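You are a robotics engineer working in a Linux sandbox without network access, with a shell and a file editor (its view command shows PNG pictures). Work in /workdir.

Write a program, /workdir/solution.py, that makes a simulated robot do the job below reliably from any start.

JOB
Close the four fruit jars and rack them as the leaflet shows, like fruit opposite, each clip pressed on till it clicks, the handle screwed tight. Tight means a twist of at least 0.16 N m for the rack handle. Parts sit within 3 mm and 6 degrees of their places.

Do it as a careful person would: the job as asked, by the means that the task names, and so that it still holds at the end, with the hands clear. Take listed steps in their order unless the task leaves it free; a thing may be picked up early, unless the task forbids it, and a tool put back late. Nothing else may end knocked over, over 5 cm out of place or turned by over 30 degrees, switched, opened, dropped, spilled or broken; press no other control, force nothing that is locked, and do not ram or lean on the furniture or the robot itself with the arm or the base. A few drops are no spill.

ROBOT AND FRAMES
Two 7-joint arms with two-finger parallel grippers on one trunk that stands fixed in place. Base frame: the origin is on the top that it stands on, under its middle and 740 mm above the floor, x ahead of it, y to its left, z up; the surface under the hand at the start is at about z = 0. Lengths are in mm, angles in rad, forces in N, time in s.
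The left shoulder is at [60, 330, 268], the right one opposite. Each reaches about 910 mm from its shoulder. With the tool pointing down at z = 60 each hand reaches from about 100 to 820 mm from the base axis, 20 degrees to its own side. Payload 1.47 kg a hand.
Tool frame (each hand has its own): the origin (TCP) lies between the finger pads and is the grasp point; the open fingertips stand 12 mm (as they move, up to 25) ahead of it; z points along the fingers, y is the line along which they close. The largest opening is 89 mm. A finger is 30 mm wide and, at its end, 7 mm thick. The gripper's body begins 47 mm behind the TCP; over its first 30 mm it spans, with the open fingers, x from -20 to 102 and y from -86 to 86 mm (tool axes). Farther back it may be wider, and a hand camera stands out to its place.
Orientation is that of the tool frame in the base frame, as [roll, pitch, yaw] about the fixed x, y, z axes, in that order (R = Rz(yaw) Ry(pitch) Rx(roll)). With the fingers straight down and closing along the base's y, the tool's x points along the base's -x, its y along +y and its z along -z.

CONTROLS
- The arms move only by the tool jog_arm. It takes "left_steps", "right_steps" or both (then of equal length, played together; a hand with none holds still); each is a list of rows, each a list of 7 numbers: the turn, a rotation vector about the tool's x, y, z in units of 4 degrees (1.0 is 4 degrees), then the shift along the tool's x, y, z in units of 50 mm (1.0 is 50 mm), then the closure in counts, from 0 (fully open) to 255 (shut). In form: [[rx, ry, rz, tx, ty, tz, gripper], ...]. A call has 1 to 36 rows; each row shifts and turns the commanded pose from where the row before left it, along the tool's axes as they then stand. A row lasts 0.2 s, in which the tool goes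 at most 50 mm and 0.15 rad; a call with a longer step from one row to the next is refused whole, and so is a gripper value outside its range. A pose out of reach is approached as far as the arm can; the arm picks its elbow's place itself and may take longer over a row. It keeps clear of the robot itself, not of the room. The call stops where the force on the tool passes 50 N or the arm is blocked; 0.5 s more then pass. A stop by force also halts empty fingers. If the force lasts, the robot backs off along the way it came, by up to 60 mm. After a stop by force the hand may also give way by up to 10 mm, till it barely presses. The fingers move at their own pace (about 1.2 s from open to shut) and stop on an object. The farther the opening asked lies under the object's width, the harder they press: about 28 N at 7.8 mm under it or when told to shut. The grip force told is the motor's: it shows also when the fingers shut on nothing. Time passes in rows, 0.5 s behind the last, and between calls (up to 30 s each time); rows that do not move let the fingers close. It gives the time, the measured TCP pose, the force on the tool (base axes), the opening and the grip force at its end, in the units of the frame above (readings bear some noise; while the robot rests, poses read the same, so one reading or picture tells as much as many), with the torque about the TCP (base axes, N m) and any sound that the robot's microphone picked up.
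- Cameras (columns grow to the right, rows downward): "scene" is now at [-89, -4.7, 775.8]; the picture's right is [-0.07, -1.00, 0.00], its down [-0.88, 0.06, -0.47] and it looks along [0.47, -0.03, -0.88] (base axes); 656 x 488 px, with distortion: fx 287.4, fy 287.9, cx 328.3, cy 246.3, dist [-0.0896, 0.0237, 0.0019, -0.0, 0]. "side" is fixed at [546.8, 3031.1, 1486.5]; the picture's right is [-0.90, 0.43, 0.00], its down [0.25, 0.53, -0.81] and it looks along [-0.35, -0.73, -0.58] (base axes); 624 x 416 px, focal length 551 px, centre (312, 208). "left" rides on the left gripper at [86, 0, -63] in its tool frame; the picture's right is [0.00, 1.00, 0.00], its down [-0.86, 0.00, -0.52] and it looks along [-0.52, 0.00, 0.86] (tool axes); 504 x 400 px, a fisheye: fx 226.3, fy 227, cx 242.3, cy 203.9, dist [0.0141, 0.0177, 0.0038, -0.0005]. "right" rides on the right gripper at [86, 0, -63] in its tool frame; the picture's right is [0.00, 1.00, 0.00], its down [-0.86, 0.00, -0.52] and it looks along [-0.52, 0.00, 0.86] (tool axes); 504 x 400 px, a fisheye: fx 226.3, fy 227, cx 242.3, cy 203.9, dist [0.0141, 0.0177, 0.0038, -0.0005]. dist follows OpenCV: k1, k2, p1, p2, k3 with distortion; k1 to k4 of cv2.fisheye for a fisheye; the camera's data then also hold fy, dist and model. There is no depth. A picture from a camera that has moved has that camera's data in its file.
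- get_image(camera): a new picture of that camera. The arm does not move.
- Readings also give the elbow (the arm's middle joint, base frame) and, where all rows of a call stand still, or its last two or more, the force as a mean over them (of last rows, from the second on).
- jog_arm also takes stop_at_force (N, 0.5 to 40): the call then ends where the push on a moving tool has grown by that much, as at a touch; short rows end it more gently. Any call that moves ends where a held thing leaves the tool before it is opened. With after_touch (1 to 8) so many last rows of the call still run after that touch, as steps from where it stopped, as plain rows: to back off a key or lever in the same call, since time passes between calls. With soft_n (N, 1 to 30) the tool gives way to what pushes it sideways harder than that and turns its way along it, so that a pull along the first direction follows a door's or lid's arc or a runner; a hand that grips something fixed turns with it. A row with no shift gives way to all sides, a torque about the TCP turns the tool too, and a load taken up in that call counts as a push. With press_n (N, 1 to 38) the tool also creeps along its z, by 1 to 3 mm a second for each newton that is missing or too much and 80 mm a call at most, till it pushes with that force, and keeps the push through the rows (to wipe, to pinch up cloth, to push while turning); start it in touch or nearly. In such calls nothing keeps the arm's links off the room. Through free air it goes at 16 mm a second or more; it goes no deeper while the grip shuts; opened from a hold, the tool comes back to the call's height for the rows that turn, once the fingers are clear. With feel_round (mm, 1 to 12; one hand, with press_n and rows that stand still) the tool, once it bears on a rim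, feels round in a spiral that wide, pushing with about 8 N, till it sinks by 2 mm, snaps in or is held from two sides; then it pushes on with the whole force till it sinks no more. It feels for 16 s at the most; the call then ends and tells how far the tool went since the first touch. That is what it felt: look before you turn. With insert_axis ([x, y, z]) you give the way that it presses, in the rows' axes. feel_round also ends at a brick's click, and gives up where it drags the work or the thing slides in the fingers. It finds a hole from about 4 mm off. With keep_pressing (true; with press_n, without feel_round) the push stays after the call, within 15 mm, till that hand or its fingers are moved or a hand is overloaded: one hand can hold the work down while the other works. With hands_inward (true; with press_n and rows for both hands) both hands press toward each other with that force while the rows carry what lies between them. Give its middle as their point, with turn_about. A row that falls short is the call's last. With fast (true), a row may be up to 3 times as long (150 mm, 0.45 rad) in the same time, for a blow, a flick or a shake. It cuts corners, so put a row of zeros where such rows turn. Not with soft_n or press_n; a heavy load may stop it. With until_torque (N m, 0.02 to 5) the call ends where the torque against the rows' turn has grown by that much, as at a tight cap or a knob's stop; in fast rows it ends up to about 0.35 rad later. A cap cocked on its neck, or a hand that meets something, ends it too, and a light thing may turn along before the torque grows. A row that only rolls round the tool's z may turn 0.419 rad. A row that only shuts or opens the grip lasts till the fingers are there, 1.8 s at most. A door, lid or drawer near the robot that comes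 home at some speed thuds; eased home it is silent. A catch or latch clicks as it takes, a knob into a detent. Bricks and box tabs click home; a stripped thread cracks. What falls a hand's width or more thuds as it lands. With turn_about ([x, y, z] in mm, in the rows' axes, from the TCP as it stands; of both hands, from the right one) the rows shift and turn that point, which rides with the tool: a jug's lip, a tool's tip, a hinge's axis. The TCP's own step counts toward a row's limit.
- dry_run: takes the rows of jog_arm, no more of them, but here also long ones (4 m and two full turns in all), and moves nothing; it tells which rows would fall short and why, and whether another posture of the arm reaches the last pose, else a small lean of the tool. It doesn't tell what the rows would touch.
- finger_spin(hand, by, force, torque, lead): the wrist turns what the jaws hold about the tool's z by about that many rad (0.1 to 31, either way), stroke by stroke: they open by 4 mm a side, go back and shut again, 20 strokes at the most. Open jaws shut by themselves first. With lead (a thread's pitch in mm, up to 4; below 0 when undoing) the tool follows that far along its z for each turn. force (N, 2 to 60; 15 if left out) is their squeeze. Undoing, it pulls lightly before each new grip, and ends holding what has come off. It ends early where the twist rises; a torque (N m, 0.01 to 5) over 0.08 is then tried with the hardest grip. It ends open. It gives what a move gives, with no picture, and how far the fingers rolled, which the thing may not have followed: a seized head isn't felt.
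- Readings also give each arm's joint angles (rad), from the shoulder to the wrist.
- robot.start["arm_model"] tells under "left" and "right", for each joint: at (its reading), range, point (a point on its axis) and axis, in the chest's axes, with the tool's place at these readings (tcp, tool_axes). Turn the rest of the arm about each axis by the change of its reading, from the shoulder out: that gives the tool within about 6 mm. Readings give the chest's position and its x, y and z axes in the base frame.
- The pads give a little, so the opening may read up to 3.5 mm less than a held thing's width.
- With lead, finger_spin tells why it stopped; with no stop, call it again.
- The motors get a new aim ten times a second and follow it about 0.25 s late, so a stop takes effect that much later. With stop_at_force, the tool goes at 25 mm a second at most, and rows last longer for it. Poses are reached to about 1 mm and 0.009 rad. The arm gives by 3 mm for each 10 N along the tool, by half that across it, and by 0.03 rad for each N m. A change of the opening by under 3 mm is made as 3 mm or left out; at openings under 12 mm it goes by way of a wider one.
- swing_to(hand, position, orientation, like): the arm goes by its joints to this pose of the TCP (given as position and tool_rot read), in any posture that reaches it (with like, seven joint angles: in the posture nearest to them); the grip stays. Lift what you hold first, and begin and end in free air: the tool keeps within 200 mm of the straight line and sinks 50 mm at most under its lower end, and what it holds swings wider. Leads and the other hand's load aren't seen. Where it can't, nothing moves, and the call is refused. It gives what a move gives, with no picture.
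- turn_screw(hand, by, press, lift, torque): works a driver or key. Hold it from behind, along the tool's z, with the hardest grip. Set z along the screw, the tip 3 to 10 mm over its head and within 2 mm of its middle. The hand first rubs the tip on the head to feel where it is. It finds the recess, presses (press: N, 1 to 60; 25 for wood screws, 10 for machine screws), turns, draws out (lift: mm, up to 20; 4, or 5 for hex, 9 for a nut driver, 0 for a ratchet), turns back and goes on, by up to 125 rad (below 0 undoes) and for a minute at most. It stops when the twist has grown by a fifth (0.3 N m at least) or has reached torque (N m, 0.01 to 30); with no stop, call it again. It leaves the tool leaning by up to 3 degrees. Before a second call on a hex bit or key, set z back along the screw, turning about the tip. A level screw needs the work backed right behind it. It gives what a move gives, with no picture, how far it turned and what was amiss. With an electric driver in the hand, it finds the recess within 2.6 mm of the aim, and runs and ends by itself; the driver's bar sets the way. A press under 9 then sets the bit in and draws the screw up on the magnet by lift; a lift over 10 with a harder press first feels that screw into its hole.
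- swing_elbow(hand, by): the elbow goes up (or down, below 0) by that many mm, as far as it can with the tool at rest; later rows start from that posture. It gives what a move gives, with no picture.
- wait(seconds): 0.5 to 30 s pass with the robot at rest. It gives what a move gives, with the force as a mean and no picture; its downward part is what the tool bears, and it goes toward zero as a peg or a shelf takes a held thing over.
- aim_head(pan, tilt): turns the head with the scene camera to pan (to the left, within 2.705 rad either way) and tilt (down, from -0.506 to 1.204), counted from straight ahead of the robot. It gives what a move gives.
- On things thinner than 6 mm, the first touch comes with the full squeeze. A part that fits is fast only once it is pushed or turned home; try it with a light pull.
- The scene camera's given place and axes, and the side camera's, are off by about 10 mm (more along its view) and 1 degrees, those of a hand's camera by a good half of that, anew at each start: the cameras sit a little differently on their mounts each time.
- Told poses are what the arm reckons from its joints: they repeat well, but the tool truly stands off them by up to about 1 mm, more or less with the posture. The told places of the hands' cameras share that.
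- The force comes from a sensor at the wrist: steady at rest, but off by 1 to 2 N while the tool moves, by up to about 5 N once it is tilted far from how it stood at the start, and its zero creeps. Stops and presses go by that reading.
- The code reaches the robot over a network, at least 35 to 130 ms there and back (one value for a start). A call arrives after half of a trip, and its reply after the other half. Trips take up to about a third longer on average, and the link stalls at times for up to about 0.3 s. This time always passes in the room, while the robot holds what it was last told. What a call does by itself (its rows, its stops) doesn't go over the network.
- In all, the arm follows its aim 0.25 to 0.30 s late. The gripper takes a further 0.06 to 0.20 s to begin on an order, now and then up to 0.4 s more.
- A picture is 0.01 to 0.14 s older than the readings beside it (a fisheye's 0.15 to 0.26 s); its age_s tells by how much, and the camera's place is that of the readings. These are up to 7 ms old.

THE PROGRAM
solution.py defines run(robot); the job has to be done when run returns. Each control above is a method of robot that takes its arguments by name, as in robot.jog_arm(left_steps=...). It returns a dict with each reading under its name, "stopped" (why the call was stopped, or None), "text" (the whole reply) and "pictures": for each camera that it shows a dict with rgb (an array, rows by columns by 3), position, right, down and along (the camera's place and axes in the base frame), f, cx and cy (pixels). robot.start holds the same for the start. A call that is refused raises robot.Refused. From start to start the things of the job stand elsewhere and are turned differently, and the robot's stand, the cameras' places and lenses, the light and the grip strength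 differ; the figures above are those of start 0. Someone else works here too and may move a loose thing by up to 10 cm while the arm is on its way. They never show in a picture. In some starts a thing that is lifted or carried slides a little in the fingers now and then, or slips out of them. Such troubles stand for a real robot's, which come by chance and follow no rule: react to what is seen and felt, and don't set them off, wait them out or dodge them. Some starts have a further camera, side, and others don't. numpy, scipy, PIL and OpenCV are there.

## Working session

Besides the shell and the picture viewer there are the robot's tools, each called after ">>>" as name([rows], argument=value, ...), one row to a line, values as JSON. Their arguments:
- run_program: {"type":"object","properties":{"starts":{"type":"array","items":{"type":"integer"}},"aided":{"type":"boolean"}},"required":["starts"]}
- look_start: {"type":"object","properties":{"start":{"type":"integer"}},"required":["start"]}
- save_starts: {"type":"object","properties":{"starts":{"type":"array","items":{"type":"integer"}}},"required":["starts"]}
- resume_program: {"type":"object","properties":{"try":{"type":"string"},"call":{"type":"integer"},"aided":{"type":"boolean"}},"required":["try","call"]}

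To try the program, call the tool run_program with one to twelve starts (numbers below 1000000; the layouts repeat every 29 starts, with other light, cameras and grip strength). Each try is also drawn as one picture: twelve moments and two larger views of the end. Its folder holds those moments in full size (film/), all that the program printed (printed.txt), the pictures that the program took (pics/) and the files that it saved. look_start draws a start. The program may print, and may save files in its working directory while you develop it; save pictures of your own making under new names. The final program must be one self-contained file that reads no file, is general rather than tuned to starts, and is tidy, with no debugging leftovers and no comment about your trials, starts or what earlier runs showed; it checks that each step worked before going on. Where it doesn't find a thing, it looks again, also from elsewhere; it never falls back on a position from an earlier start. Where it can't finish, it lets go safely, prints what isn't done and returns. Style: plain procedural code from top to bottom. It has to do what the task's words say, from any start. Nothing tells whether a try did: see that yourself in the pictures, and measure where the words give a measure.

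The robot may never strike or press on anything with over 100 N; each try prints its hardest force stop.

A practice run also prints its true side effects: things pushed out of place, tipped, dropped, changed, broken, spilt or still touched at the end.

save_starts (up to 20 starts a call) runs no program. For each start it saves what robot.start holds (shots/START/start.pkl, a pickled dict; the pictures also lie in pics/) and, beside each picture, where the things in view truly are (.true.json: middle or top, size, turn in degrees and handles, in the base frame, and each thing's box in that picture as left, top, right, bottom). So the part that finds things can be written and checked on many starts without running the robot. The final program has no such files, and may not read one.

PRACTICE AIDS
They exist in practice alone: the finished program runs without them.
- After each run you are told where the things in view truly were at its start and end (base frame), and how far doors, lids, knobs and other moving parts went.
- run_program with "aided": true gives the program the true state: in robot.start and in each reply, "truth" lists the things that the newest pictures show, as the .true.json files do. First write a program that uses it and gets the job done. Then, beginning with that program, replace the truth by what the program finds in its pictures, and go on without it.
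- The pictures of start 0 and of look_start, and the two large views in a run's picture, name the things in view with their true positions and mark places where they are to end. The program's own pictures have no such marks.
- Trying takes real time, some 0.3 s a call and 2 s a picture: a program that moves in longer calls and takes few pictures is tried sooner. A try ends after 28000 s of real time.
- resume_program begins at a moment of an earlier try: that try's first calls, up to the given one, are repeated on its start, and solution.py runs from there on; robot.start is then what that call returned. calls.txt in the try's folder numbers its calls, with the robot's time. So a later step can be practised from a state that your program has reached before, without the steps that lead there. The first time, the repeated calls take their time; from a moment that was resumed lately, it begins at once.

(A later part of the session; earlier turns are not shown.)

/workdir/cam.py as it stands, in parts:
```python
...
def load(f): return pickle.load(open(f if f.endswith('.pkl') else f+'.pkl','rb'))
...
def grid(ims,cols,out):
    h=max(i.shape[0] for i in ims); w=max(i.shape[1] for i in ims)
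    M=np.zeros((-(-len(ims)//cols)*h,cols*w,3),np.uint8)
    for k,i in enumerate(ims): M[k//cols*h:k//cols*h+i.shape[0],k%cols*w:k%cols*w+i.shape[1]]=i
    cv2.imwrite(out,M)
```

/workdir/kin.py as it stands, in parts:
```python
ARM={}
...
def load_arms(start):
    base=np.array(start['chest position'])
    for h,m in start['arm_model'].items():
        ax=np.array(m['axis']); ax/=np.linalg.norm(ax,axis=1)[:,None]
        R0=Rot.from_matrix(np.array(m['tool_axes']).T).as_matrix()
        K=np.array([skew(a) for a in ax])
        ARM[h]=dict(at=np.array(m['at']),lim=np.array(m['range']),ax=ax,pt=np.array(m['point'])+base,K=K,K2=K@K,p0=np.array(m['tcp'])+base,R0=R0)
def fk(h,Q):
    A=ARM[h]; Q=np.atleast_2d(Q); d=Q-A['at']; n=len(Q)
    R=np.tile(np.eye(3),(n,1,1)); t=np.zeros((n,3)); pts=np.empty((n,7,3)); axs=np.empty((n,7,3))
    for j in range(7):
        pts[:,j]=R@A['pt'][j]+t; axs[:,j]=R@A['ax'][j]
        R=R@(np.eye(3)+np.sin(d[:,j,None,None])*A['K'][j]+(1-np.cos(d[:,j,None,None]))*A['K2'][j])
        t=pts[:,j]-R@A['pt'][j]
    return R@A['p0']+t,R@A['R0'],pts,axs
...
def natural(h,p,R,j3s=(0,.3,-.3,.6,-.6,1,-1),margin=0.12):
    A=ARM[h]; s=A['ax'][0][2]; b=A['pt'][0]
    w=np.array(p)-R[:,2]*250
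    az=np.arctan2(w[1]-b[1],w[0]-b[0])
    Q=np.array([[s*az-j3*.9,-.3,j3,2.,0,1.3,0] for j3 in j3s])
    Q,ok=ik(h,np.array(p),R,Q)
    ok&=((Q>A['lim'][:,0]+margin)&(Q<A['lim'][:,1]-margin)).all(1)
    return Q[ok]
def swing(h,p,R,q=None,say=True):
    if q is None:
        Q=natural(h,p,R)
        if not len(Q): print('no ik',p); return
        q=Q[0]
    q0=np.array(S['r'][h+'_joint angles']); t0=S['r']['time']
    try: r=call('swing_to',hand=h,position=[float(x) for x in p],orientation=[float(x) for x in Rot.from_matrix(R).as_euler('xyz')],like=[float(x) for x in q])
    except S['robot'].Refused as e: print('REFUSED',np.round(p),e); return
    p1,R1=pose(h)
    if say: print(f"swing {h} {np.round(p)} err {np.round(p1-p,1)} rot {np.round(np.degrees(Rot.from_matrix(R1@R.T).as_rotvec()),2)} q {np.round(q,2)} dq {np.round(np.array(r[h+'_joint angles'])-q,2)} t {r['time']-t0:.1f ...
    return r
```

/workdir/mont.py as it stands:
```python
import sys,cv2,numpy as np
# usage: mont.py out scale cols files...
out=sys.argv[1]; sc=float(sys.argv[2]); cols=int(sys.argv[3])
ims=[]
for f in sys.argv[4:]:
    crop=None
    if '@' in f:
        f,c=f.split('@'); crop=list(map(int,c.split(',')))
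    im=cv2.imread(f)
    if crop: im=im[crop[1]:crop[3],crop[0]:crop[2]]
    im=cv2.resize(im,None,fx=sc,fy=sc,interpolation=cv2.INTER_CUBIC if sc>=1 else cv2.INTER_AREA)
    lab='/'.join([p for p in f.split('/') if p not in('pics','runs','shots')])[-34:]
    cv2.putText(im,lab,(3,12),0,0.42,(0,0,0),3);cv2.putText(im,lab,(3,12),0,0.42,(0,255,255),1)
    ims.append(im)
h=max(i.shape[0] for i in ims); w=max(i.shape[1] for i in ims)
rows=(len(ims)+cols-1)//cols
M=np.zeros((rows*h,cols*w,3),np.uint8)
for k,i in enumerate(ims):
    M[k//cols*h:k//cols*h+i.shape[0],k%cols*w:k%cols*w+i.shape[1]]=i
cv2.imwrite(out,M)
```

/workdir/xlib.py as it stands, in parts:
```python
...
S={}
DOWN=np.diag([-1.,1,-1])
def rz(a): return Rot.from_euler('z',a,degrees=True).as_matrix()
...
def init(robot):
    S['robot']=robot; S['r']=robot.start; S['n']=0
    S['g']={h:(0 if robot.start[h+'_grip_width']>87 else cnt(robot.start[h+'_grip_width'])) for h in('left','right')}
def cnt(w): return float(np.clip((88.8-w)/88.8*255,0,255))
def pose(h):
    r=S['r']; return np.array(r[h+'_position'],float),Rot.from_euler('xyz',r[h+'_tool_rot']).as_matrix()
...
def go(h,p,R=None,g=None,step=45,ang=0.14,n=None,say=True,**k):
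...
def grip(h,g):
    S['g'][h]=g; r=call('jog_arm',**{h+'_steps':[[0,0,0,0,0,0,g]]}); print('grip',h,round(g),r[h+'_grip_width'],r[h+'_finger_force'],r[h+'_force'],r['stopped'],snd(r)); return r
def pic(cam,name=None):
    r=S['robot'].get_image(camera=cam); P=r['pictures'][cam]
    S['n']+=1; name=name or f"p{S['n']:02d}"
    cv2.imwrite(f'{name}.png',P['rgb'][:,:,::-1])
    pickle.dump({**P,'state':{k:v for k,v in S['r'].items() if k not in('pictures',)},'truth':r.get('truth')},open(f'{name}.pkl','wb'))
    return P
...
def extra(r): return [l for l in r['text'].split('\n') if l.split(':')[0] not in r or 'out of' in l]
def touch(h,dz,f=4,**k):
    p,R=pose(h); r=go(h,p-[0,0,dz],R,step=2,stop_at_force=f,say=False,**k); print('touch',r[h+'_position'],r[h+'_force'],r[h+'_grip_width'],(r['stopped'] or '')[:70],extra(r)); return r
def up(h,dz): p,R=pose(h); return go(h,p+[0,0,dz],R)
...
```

View /workdir/v/a.png

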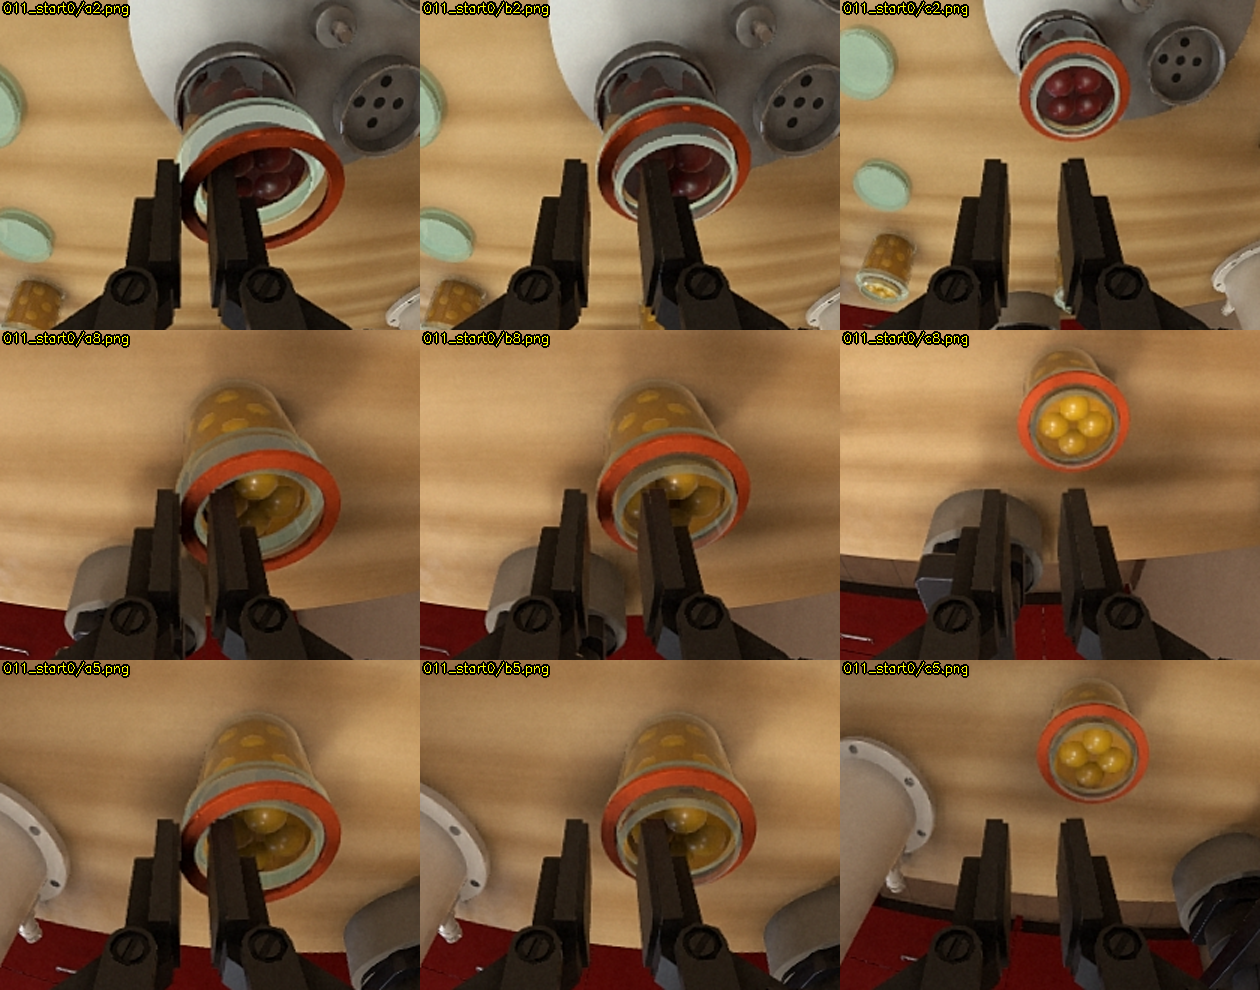

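```bash
cd /workdir; tail -2 runs/011_start0/calls.txt
cat > x5.py <<'E'
def th(i):
    t=S['r']['truth'][i]; print('   ',t['name'],t['centre'],t['tilt'],t['yaw'],t['foot_top_z'],S['r']['right_grip_width'],S['r']['right_finger_force'],S['r']['right_position'])
def frame(z,y): z=np.array(z,float);y=np.array(y,float); return np.array([np.cross(y,z),y,z]).T
def run(robot):
    init(robot); load_arms(robot.start); h='right'
    O=np.array([-1,-1,0]); sock=np.array([373,-31.5,0]); Rj=rz(-48)@DOWN; Z=np.array([0,0,1.])
    swing(h,O+[368,116,120],Rj,say=False); go(h,O+[368,116,24],g=40,say=False); grip(h,255); up(h,120)
    swing(h,sock+[0,0,140],Rj,say=False); go(h,sock+[0,0,108],say=False); touch(h,20,4); grip(h,50); up(h,80); th(9)
    d=np.array([np.cos(.384),np.sin(.384),0]); e=np.cross(d,Z); top=np.array([495.9,-260.1,0]); t=np.radians(30)
    z=d*np.sin(t)-Z*np.cos(t); R=frame(z,-e)
    if R[2,0]>0: R=frame(z,e)
    tip=top+d*15+Z*(15*np.sin(t)+1.2); p=tip-z*21.2
    swing(h,[400,-220,200],rz(40)@DOWN,say=False)
    swing(h,p-z*80,R); go(h,p,g=cnt(74)); pic(h,'c0'); grip(h,255); th(14); pic(h,'c1'); up(h,100); th(14); pic(h,'c2')
E
cat xlib.py kin.py x5.py > solution.py
```

```text
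110 141.8 s get_image
111 144.2 s swing_to
```

>>> resume_program(try="runs/011_start0", call=111, aided=true)

```text
start 0: the program ran to its end; ended at 173 s after 17 calls; force stops 0; side effects: canning clip1 is still touched; picture: runs/012_start0/film.png
truly, at the start (base frame, mm): preserving rack middle [414.0, -76.0, 15.0], turned -93.0 degrees; cherry jar middle [229.0, -4.0, 35.0], turned 7.0 degrees; rubber ring middle [319.0, -286.0, 18.0], turned -89.0 degrees; glass lid middle [245.0, 129.0, 7.0], turned 82.0 degrees; yellow plum jar middle [141.0, -62.0, 35.0], turned -44.0 degrees; rubber ring middle [321.0, -376.0, 18.0], turned -89.0 degrees; glass lid middle [281.0, 316.0, 7.0], turned -94.0 degrees; cherry jar middle [424.0, 327.0, 35.0], turned -137.0 degrees; rubber ring middle [409.0, -284.0, 18.0], turned -89.0 degrees; glass lid middle [368.0, 116.0, 7.0], turned 90.0 degrees; yellow plum jar middle [147.0, 145.0, 35.0], turned 39.0 degrees; rubber ring middle [411.0, -374.0, 18.0], turned -89.0 degrees; glass lid middle [390.0, 220.0, 7.0], turned -173.0 degrees; spring clip middle [598.0, -358.0, 8.0], turned 96.0 degrees; spring clip middle [504.0, -257.0, 8.0], turned -68.0 degrees; spring clip middle [426.0, -494.0, 8.0], turned -141.0 degrees
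truly, at the end (base frame, mm): preserving rack middle [414.0, -76.0, 15.0], turned -93.0 degrees; cherry jar middle [374.0, -30.0, 43.0], turned 8.0 degrees; rubber ring middle [374.0, -31.0, 70.0], turned -90.0 degrees; glass lid middle [245.0, 129.0, 7.0], turned 82.0 degrees; yellow plum jar middle [141.0, -62.0, 35.0], turned -44.0 degrees; rubber ring middle [147.0, 145.0, 62.0], turned -95.0 degrees; glass lid middle [281.0, 316.0, 7.0], turned -94.0 degrees; cherry jar middle [424.0, 327.0, 35.0], turned -137.0 degrees; rubber ring middle [142.0, -62.0, 62.0], turned -89.0 degrees; glass lid middle [374.0, -31.0, 78.0], turned 91.0 degrees; yellow plum jar middle [147.0, 145.0, 35.0], turned 39.0 degrees; rubber ring middle [410.0, -367.0, 18.0], turned -91.0 degrees; glass lid middle [390.0, 220.0, 7.0], turned -173.0 degrees; spring clip middle [598.0, -358.0, 8.0], turned 96.0 degrees; spring clip middle [503.0, -258.0, 108.0], turned -68.0 degrees; spring clip middle [426.0, -494.0, 8.0], turned -141.0 degrees
grip right 255 56.8 26.6 [-0.6, 0.2, 0.4] None []
go right -> [367.3 114.7 144.8] err [-0.1  0.6  0.3] rot [0. 0. 0.] F [-0.2, 0.2, -0.9] w 56.8 ff 27.1 stop None []
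touch [373.4, -31.5, 95.4] [-0.4, -0.2, 0.5] 56.8 stopped in row 9 (right hand): the force on the tool changed by as muc []
grip right 50 70.7 0.0 [-0.5, 0.2, 0.1] None []
go right -> [373.4 -31.5 175.3] err [0.  0.5 0.3] rot [ 0.08 -0.09  0.  ] F [-0.6, 0.2, -0.3] w 70.7 ff 0.0 stop None []
    glass lid [374.0, -31.0, 78.0] 0 91.0 [71.0, 85.0] 70.7 0.0 [373.4, -31.0, 175.6]
swing right [ 463. -273.   96.] err [-0.5 -0.1  0.5] rot [-0.02  0.09 -0.01] q [ 0.3  -0.08  0.    2.7   1.43  0.04  1.64] dq [ 0.03 -0.   -0.03  0.   -0.02 -0.    0.02] t 2.4 None []
go right -> [ 500.  -258.5   27.1] err [ 1.5 -0.2 -0.8] rot [0. 0. 0.] F [-0.3, -0.3, -0.1] w 74.0 ff 0.0 stop None []
grip right 255 64.4 27.0 [-0.2, -0.3, 0.1] None []
    spring clip [504.0, -258.0, 8.0] 90 -68.0 [0.0, 16.0] 64.4 27.0 [501.0, -258.9, 26.7]
go right -> [ 501.  -258.9  126.7] err [-0.9  0.6  0.2] rot [ 0.01  0.   -0.05] F [0.0, 0.0, -0.6] w 64.4 ff 28.1 stop None []
    spring clip [503.0, -258.0, 108.0] 90 -68.0 [100.0, 116.0] 64.4 28.1 [500.1, -258.3, 126.9]
```

```bash
cd /workdir; cat > x5.py <<'E'
def th(i):
    t=S['r']['truth'][i]; print('   ',t['name'],t['centre'],t['tilt'],t['yaw'],t['foot_top_z'],S['r']['right_grip_width'],S['r']['right_finger_force'],S['r']['right_position'])
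def frame(z,y): z=np.array(z,float);y=np.array(y,float); return np.array([np.cross(y,z),y,z]).T
def run(robot):
    init(robot); load_arms(robot.start); h='right'; S['g'][h]=255
    O=np.array([-1,-1,0]); sock=np.array([373.2,-31.5,0]); Z=np.array([0,0,1.])
    p,R=pose(h); d=np.array([np.cos(.384),np.sin(.384),0]); e=np.cross(d,Z); top=np.array([495.9,-260.1,0])
    go(h,p-[0,0,100],say=False); grip(h,cnt(74))
    t=np.radians(30); z=R[:,2]; tip=top+d*9+Z*(15*np.sin(t)+1.2); p=tip-z*21.2
    go(h,p,say=False); grip(h,255); th(14); pic(h,'c1'); up(h,100); th(14)
    foot=top+d*28.5+Z*8
    T=Rot.from_rotvec(-e*np.pi/2).as_matrix(); print(T@d)
    T=rz(180-22+50)@T; spot=np.array([290,-140,0.]); R2=T@R; p2=spot+T@(p-foot); print(R2[:,2],R2[:,0],p2)
    swing(h,[380,-200,220],rz(60)@R,say=False); swing(h,p2+[0,0,100],R2); th(14); go(h,p2+[0,0,8],say=False); th(14); touch(h,12,3); th(14); pic(h,'c2'); grip(h,cnt(78)); th(14); go(h,pose(h)[0]-R2[:,2]*25+[0,0,50],say=False); th(14)
    up(h,80); t=S['r']['truth'][14]; c=O+np.array(t['centre'])*[1,1,0]; R3=rz(t['yaw']+90)@DOWN
    if not len(natural(h,c+[0,0,100],R3,(0,),.5)): R3=rz(180)@R3
    swing(h,c+[0,0,110],R3); go(h,c+[0,0,70],g=cnt(28),say=False); pic(h,'c3'); touch(h,20,3); up(h,.3); grip(h,255); th(14); up(h,110); th(14); pic(h,'c4')
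    R4=rz(-92)@DOWN
    swing(h,sock+[0,0,170],R4); go(h,sock+[0,0,142],say=False); th(14); pic(h,'c5'); touch(h,12,3); th(14)
    for k in range(16):
        r=go(h,pose(h)[0]-[0,0,3],say=False); print(r['right_position'],r['right_force'],r['stopped'],extra(r),r['truth'][14]['foot_top_z'])
        if r['right_force'][2]>42 or r['stopped']: break
    pic(h,'c6'); up(h,3); grip(h,cnt(30)); up(h,50); th(14); pic(h,'c7')
E
cat xlib.py kin.py x5.py > solution.py
```

```text
(no output)
```

>>> resume_program(try="runs/012_start0", call=128, aided=true)

```text
start 0: the program ran to its end; ended at 220 s after 45 calls; force stops 1, the hardest at 52 N; side effects: none; picture: runs/013_start0/film.png
truly, at the start (base frame, mm): preserving rack middle [414.0, -76.0, 15.0], turned -93.0 degrees; cherry jar middle [229.0, -4.0, 35.0], turned 7.0 degrees; rubber ring middle [319.0, -286.0, 18.0], turned -89.0 degrees; glass lid middle [245.0, 129.0, 7.0], turned 82.0 degrees; yellow plum jar middle [141.0, -62.0, 35.0], turned -44.0 degrees; rubber ring middle [321.0, -376.0, 18.0], turned -89.0 degrees; glass lid middle [281.0, 316.0, 7.0], turned -94.0 degrees; cherry jar middle [424.0, 327.0, 35.0], turned -137.0 degrees; rubber ring middle [409.0, -284.0, 18.0], turned -89.0 degrees; glass lid middle [368.0, 116.0, 7.0], turned 90.0 degrees; yellow plum jar middle [147.0, 145.0, 35.0], turned 39.0 degrees; rubber ring middle [411.0, -374.0, 18.0], turned -89.0 degrees; glass lid middle [390.0, 220.0, 7.0], turned -173.0 degrees; spring clip middle [598.0, -358.0, 8.0], turned 96.0 degrees; spring clip middle [504.0, -257.0, 8.0], turned -68.0 degrees; spring clip middle [426.0, -494.0, 8.0], turned -141.0 degrees
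truly, at the end (base frame, mm): preserving rack middle [414.0, -76.0, 15.0], turned -93.0 degrees; cherry jar middle [374.0, -30.0, 43.0], turned 7.0 degrees; rubber ring middle [374.0, -31.0, 70.0], turned -90.0 degrees; glass lid middle [245.0, 129.0, 7.0], turned 82.0 degrees; yellow plum jar middle [141.0, -62.0, 35.0], turned -44.0 degrees; rubber ring middle [147.0, 145.0, 62.0], turned -95.0 degrees; glass lid middle [281.0, 316.0, 7.0], turned -94.0 degrees; cherry jar middle [424.0, 327.0, 35.0], turned -137.0 degrees; rubber ring middle [142.0, -62.0, 62.0], turned -89.0 degrees; glass lid middle [374.0, -31.0, 78.0], turned 90.0 degrees; yellow plum jar middle [147.0, 145.0, 35.0], turned 39.0 degrees; rubber ring middle [410.0, -367.0, 18.0], turned -91.0 degrees; glass lid middle [390.0, 220.0, 7.0], turned -173.0 degrees; spring clip middle [598.0, -358.0, 8.0], turned 96.0 degrees; spring clip middle [281.0, -145.0, 8.0], turned -8.0 degrees; spring clip middle [426.0, -494.0, 8.0], turned -141.0 degrees
 [0.2 0.6 0. ] rot [0.14 0.19 0.16] q [ 0.7  -0.45  0.    2.84 -0.    0.75 -0.73] dq [-0.01  0.    0.01 -0.    0.01  0.   -0.01] t 2.9 None []
touch [280.0, -146.9, 50.5] [-0.4, 0.1, 0.5] 28.4  []
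go right -> [ 280.  -146.9   50.8] err [ 0.1  0.  -0.2] rot [0. 0. 0.] F [-0.5, 0.1, 0.5] w 28.4 ff 0.1 stop None []
grip right 255 0.0 23.3 [-0.5, 0.2, 0.5] None []
    spring clip [281.0, -145.0, 8.0] 90 -8.0 [0.0, 16.0] 0.0 23.3 [280.1, -146.9, 50.6]
go right -> [ 280.1 -146.9  160.6] err [-0.3 -0.3  0.2] rot [0. 0. 0.] F [-0.7, 0.3, 0.1] w 0.0 ff 22.6 stop None []
    spring clip [281.0, -145.0, 8.0] 90 -8.0 [0.0, 16.0] 0.0 22.6 [279.8, -147.2, 160.8]
swing right [373. -32. 170.] err [ 0.4  0.5 -0.2] rot [-0.28  0.1  -0.11] q [ 0.76 -0.05  0.    2.28 -0.    0.92 -0.77] dq [-0.05  0.    0.06 -0.01  0.    0.01  0.  ] t 1.7 None []
    spring clip [281.0, -145.0, 8.0] 90 -8.0 [0.0, 16.0] 0.0 23.0 [372.3, -32.4, 141.9]
touch [372.6, -32.1, 129.9] [-0.7, 0.4, 0.2] 0.0  []
    spring clip [281.0, -145.0, 8.0] 90 -8.0 [0.0, 16.0] 0.0 22.6 [372.6, -32.1, 129.9]
[372.8, -32.0, 127.7] [-0.4, 0.2, 0.3] None [] [0.0, 16.0]
[372.8, -32.3, 124.4] [-0.1, 0.1, 0.3] None [] [0.0, 16.0]
[372.9, -32.1, 121.5] [-0.6, 0.1, 0.3] None [] [0.0, 16.0]
[372.6, -32.0, 118.1] [-0.7, 0.3, 0.3] None [] [0.0, 16.0]
[372.7, -32.0, 114.8] [-0.3, 0.2, 0.4] None [] [0.0, 16.0]
[373.2, -31.8, 111.8] [-0.5, 0.5, 0.3] None [] [0.0, 16.0]
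[372.9, -31.7, 109.5] [-0.3, 0.3, 0.2] None [] [0.0, 16.0]
[373.0, -31.6, 108.4] [-0.7, -0.2, 3.7] None [] [0.0, 16.0]
[373.2, -31.4, 108.4] [-4.0, -3.1, 11.1] None [] [0.0, 16.0]
[373.4, -31.4, 108.4] [-6.2, -3.9, 17.0] None [] [0.0, 16.0]
[373.6, -31.2, 108.2] [-7.3, -6.2, 22.9] None [] [0.0, 16.0]
[373.6, -31.0, 108.2] [-9.1, -8.0, 28.9] None [] [0.0, 16.0]
[373.9, -30.7, 108.2] [-11.3, -10.0, 35.1] None [] [0.0, 16.0]
[374.3, -30.5, 108.5] [-13.7, -12.1, 41.4] None [] [0.0, 16.0]
[374.7, -30.3, 108.6] [-0.4, 0.4, 0.1] stopped in row 1 (right hand): the force on the tool passed its limit at 52 N (the readings are from after the stop); the commanded pose is now the measured one [] [0.0, 16.0]
go right -> [374.7 -30.3 111.6] err [-0.4  0.1  0.2] rot [ 0.06 -0.    0.11] F [-0.5, 0.4, 0.1] w 0.0 ff 22.6 stop None []
grip right 169 29.9 0.0 [-0.6, 0.5, 0.0] None []
go right -> [374.4 -30.2 161.8] err [-0.1 -0.6 -0.2] rot [0. 0. 0.] F [-0.1, 0.3, -0.1] w 29.9 ff 0.1 stop None []
    spring clip [281.0, -145.0, 8.0] 90 -8.0 [0.0, 16.0] 29.9 0.1 [374.3, -30.8, 161.6]
```

```bash
cd /workdir; R=runs/013_start0; head -24 $R/printed.txt | cut -c1-170; python3 mont.py v/a.png 1.4 4 $R/c{1,2,3,4,5,6,7}.png@110,100,390,350
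```

```text
grip right 42 74.5 0.0 [0.0, 0.1, 0.0] None []
grip right 255 64.4 26.7 [-0.3, -0.1, 0.3] None []
    spring clip [504.0, -258.0, 8.0] 90 -68.0 [0.0, 16.0] 64.4 26.7 [494.5, -261.1, 27.3]
go right -> [ 494.5 -261.1  127.3] err [-0.7  0.7  0.4] rot [-0.   -0.12 -0.03] F [-0.1, -0.2, -0.5] w 64.4 ff 27.0 stop None []
    spring clip [503.0, -257.0, 109.0] 90 -68.0 [101.0, 117.0] 64.4 27.0 [493.8, -260.4, 127.7]
[ 1.63487333e-16  9.52929961e-17 -1.00000000e+00]
[ 0.55579158  0.66519318 -0.49861182] [0.32209145 0.38062863 0.86682117] [ 277.76728193 -154.63833896   30.07057063]
no ik [ 277.76728193 -154.63833896  130.07057063]
    spring clip [382.0, -191.0, 201.0] 90 -8.0 [193.0, 209.0] 64.4 27.0 [380.4, -199.9, 220.0]
    spring clip [280.0, -145.0, 19.0] 90 -8.0 [10.0, 27.0] 64.4 27.4 [277.8, -154.8, 37.7]
touch [278.2, -154.4, 27.3] [-0.5, 0.1, 0.4] 64.4 stopped in row 6 (right hand): the force on the tool changed by as muc []
    spring clip [281.0, -145.0, 8.0] 90 -8.0 [0.0, 16.0] 64.4 27.2 [278.2, -154.4, 27.3]
grip right 31 78.4 0.1 [-0.6, 0.4, 0.3] None []
    spring clip [281.0, -145.0, 8.0] 90 -8.0 [0.0, 16.0] 78.4 0.1 [278.2, -154.4, 27.2]
    spring clip [281.0, -145.0, 8.0] 90 -8.0 [0.0, 16.0] 78.4 0.0 [271.5, -162.1, 54.6]
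go right -> [ 271.5 -162.1  134.6] err [  0.3   0.7 -80.1] rot [ 0.11 -0.02  0.  ] F [-0.6, 0.4, 0.2] w 78.4 ff 0.0 stop None []
swing right [ 280. -146.  110.] err [0.2 0.6 0. ] rot [0.14 0.19 0.16] q [ 0.7  -0.45  0.    2.84 -0.    0.75 -0.73] dq [-0.01  0.    0.01 -0.    0.01  0.   -0.01] t 2.9 
touch [280.0, -146.9, 50.5] [-0.4, 0.1, 0.5] 28.4  []
go right -> [ 280.  -146.9   50.8] err [ 0.1  0.  -0.2] rot [0. 0. 0.] F [-0.5, 0.1, 0.5] w 28.4 ff 0.1 stop None []
grip right 255 0.0 23.3 [-0.5, 0.2, 0.5] None []
    spring clip [281.0, -145.0, 8.0] 90 -8.0 [0.0, 16.0] 0.0 23.3 [280.1, -146.9, 50.6]
go right -> [ 280.1 -146.9  160.6] err [-0.3 -0.3  0.2] rot [0. 0. 0.] F [-0.7, 0.3, 0.1] w 0.0 ff 22.6 stop None []
    spring clip [281.0, -145.0, 8.0] 90 -8.0 [0.0, 16.0] 0.0 22.6 [279.8, -147.2, 160.8]
swing right [373. -32. 170.] err [ 0.4  0.5 -0.2] rot [-0.28  0.1  -0.11] q [ 0.76 -0.05  0.    2.28 -0.    0.92 -0.77] dq [-0.05  0.    0.06 -0.01  0.    0.01  0.  ] t 1
```

View /workdir/v/a.png

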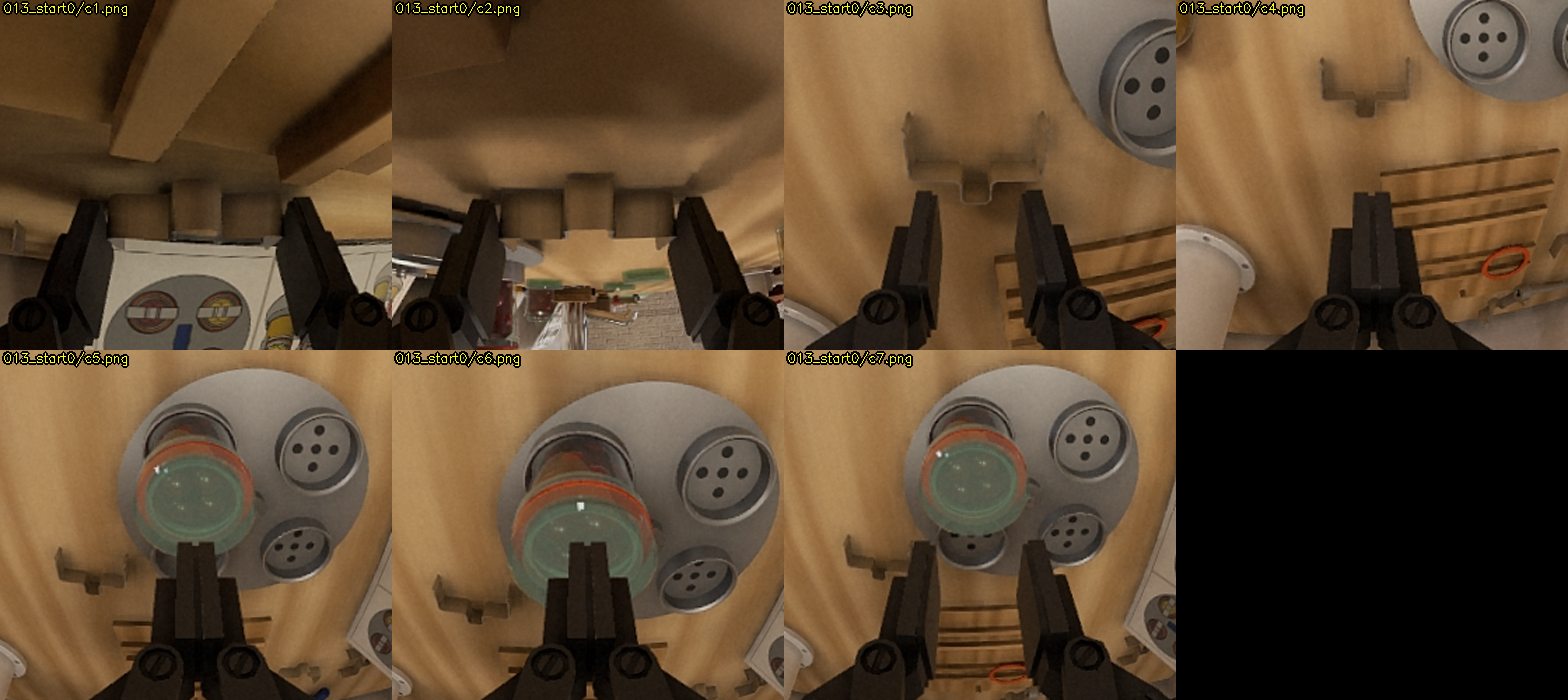

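```bash
cd /workdir
cat > m3.py <<'E'
from cam import *
exec(open('kin.py').read())
def sproj(P,X):
    R=np.array([P['right'],P['down'],P['along']]); Y=(X-P['position'])@R.T
    x=Y[:,:2]/Y[:,2:]; r2=(x*x).sum(1,keepdims=True); k=P['dist']; x=x*(1+k[0]*r2+k[1]*r2**2)
    return x*P['f']+[P['cx'],P['cy']],P['f']/Y[:,2]
def spheres(h,q):
    p,R,pts,axs=fk(h,q); p,R,pts,axs=p[0],R[0],pts[0],axs[0]
    s=ARM[h]['ax'][0][2]
    S,U,E,W,F=pts[1],pts[2],pts[3],pts[5],pts[6]
    a2,a4,a6=axs[1],axs[3],axs[5]; u=(U-S)/293; f=axs[4]*s; z=R[:,2]
    L=[(S,55),(S+a2*70,55),(S+a2*65+u*70,55),(S+a2*20+u*130,55),(S+u*190,48),(S+u*240,48),(E,50),(E-a4*55,50)]
    G=W-f*342.5
    L+=[((E+G)/2-a4*55+f*50,48),(G+f*125-a4*15,45),(G+f*180,42),(G+f*235,42),(G+f*285+a6*55,32),(W+a6*60,40),(W,45),(F-z*97,45),(F-z*50,42),(F,42),(F+z*45,42)]
    return np.array([c for c,r in L]),np.array([r for c,r in L])
ims=[]
for f in('shots/2/start.pkl','shots/19/start.pkl','shots/9/start.pkl','runs/004_start0/scene1.pkl'):
    st=load(f)
    if 'pictures' in st: load_arms(st); P=st['pictures']['scene']
    else: P=st; st=P['state']
    im=cv2.resize(P['rgb'][:,:,::-1],None,fx=1.3,fy=1.3)
    for h in('left','right'):
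        C,r=spheres(h,np.array(st[h+'_joint angles'])); uv,k=sproj(P,C)
        for i,(a,b) in enumerate(zip(uv,r*k)):
            if 0<b<300: cv2.circle(im,tuple((a*1.3).astype(int)),int(b*1.3),(255,0,0),1); cv2.putText(im,str(i),tuple((a*1.3).astype(int)),0,.4,(0,0,255))
    ims.append(im[:520])
grid(ims,2,'v/a.png')
E
python3 m3.py
```

```text
(no output)
```

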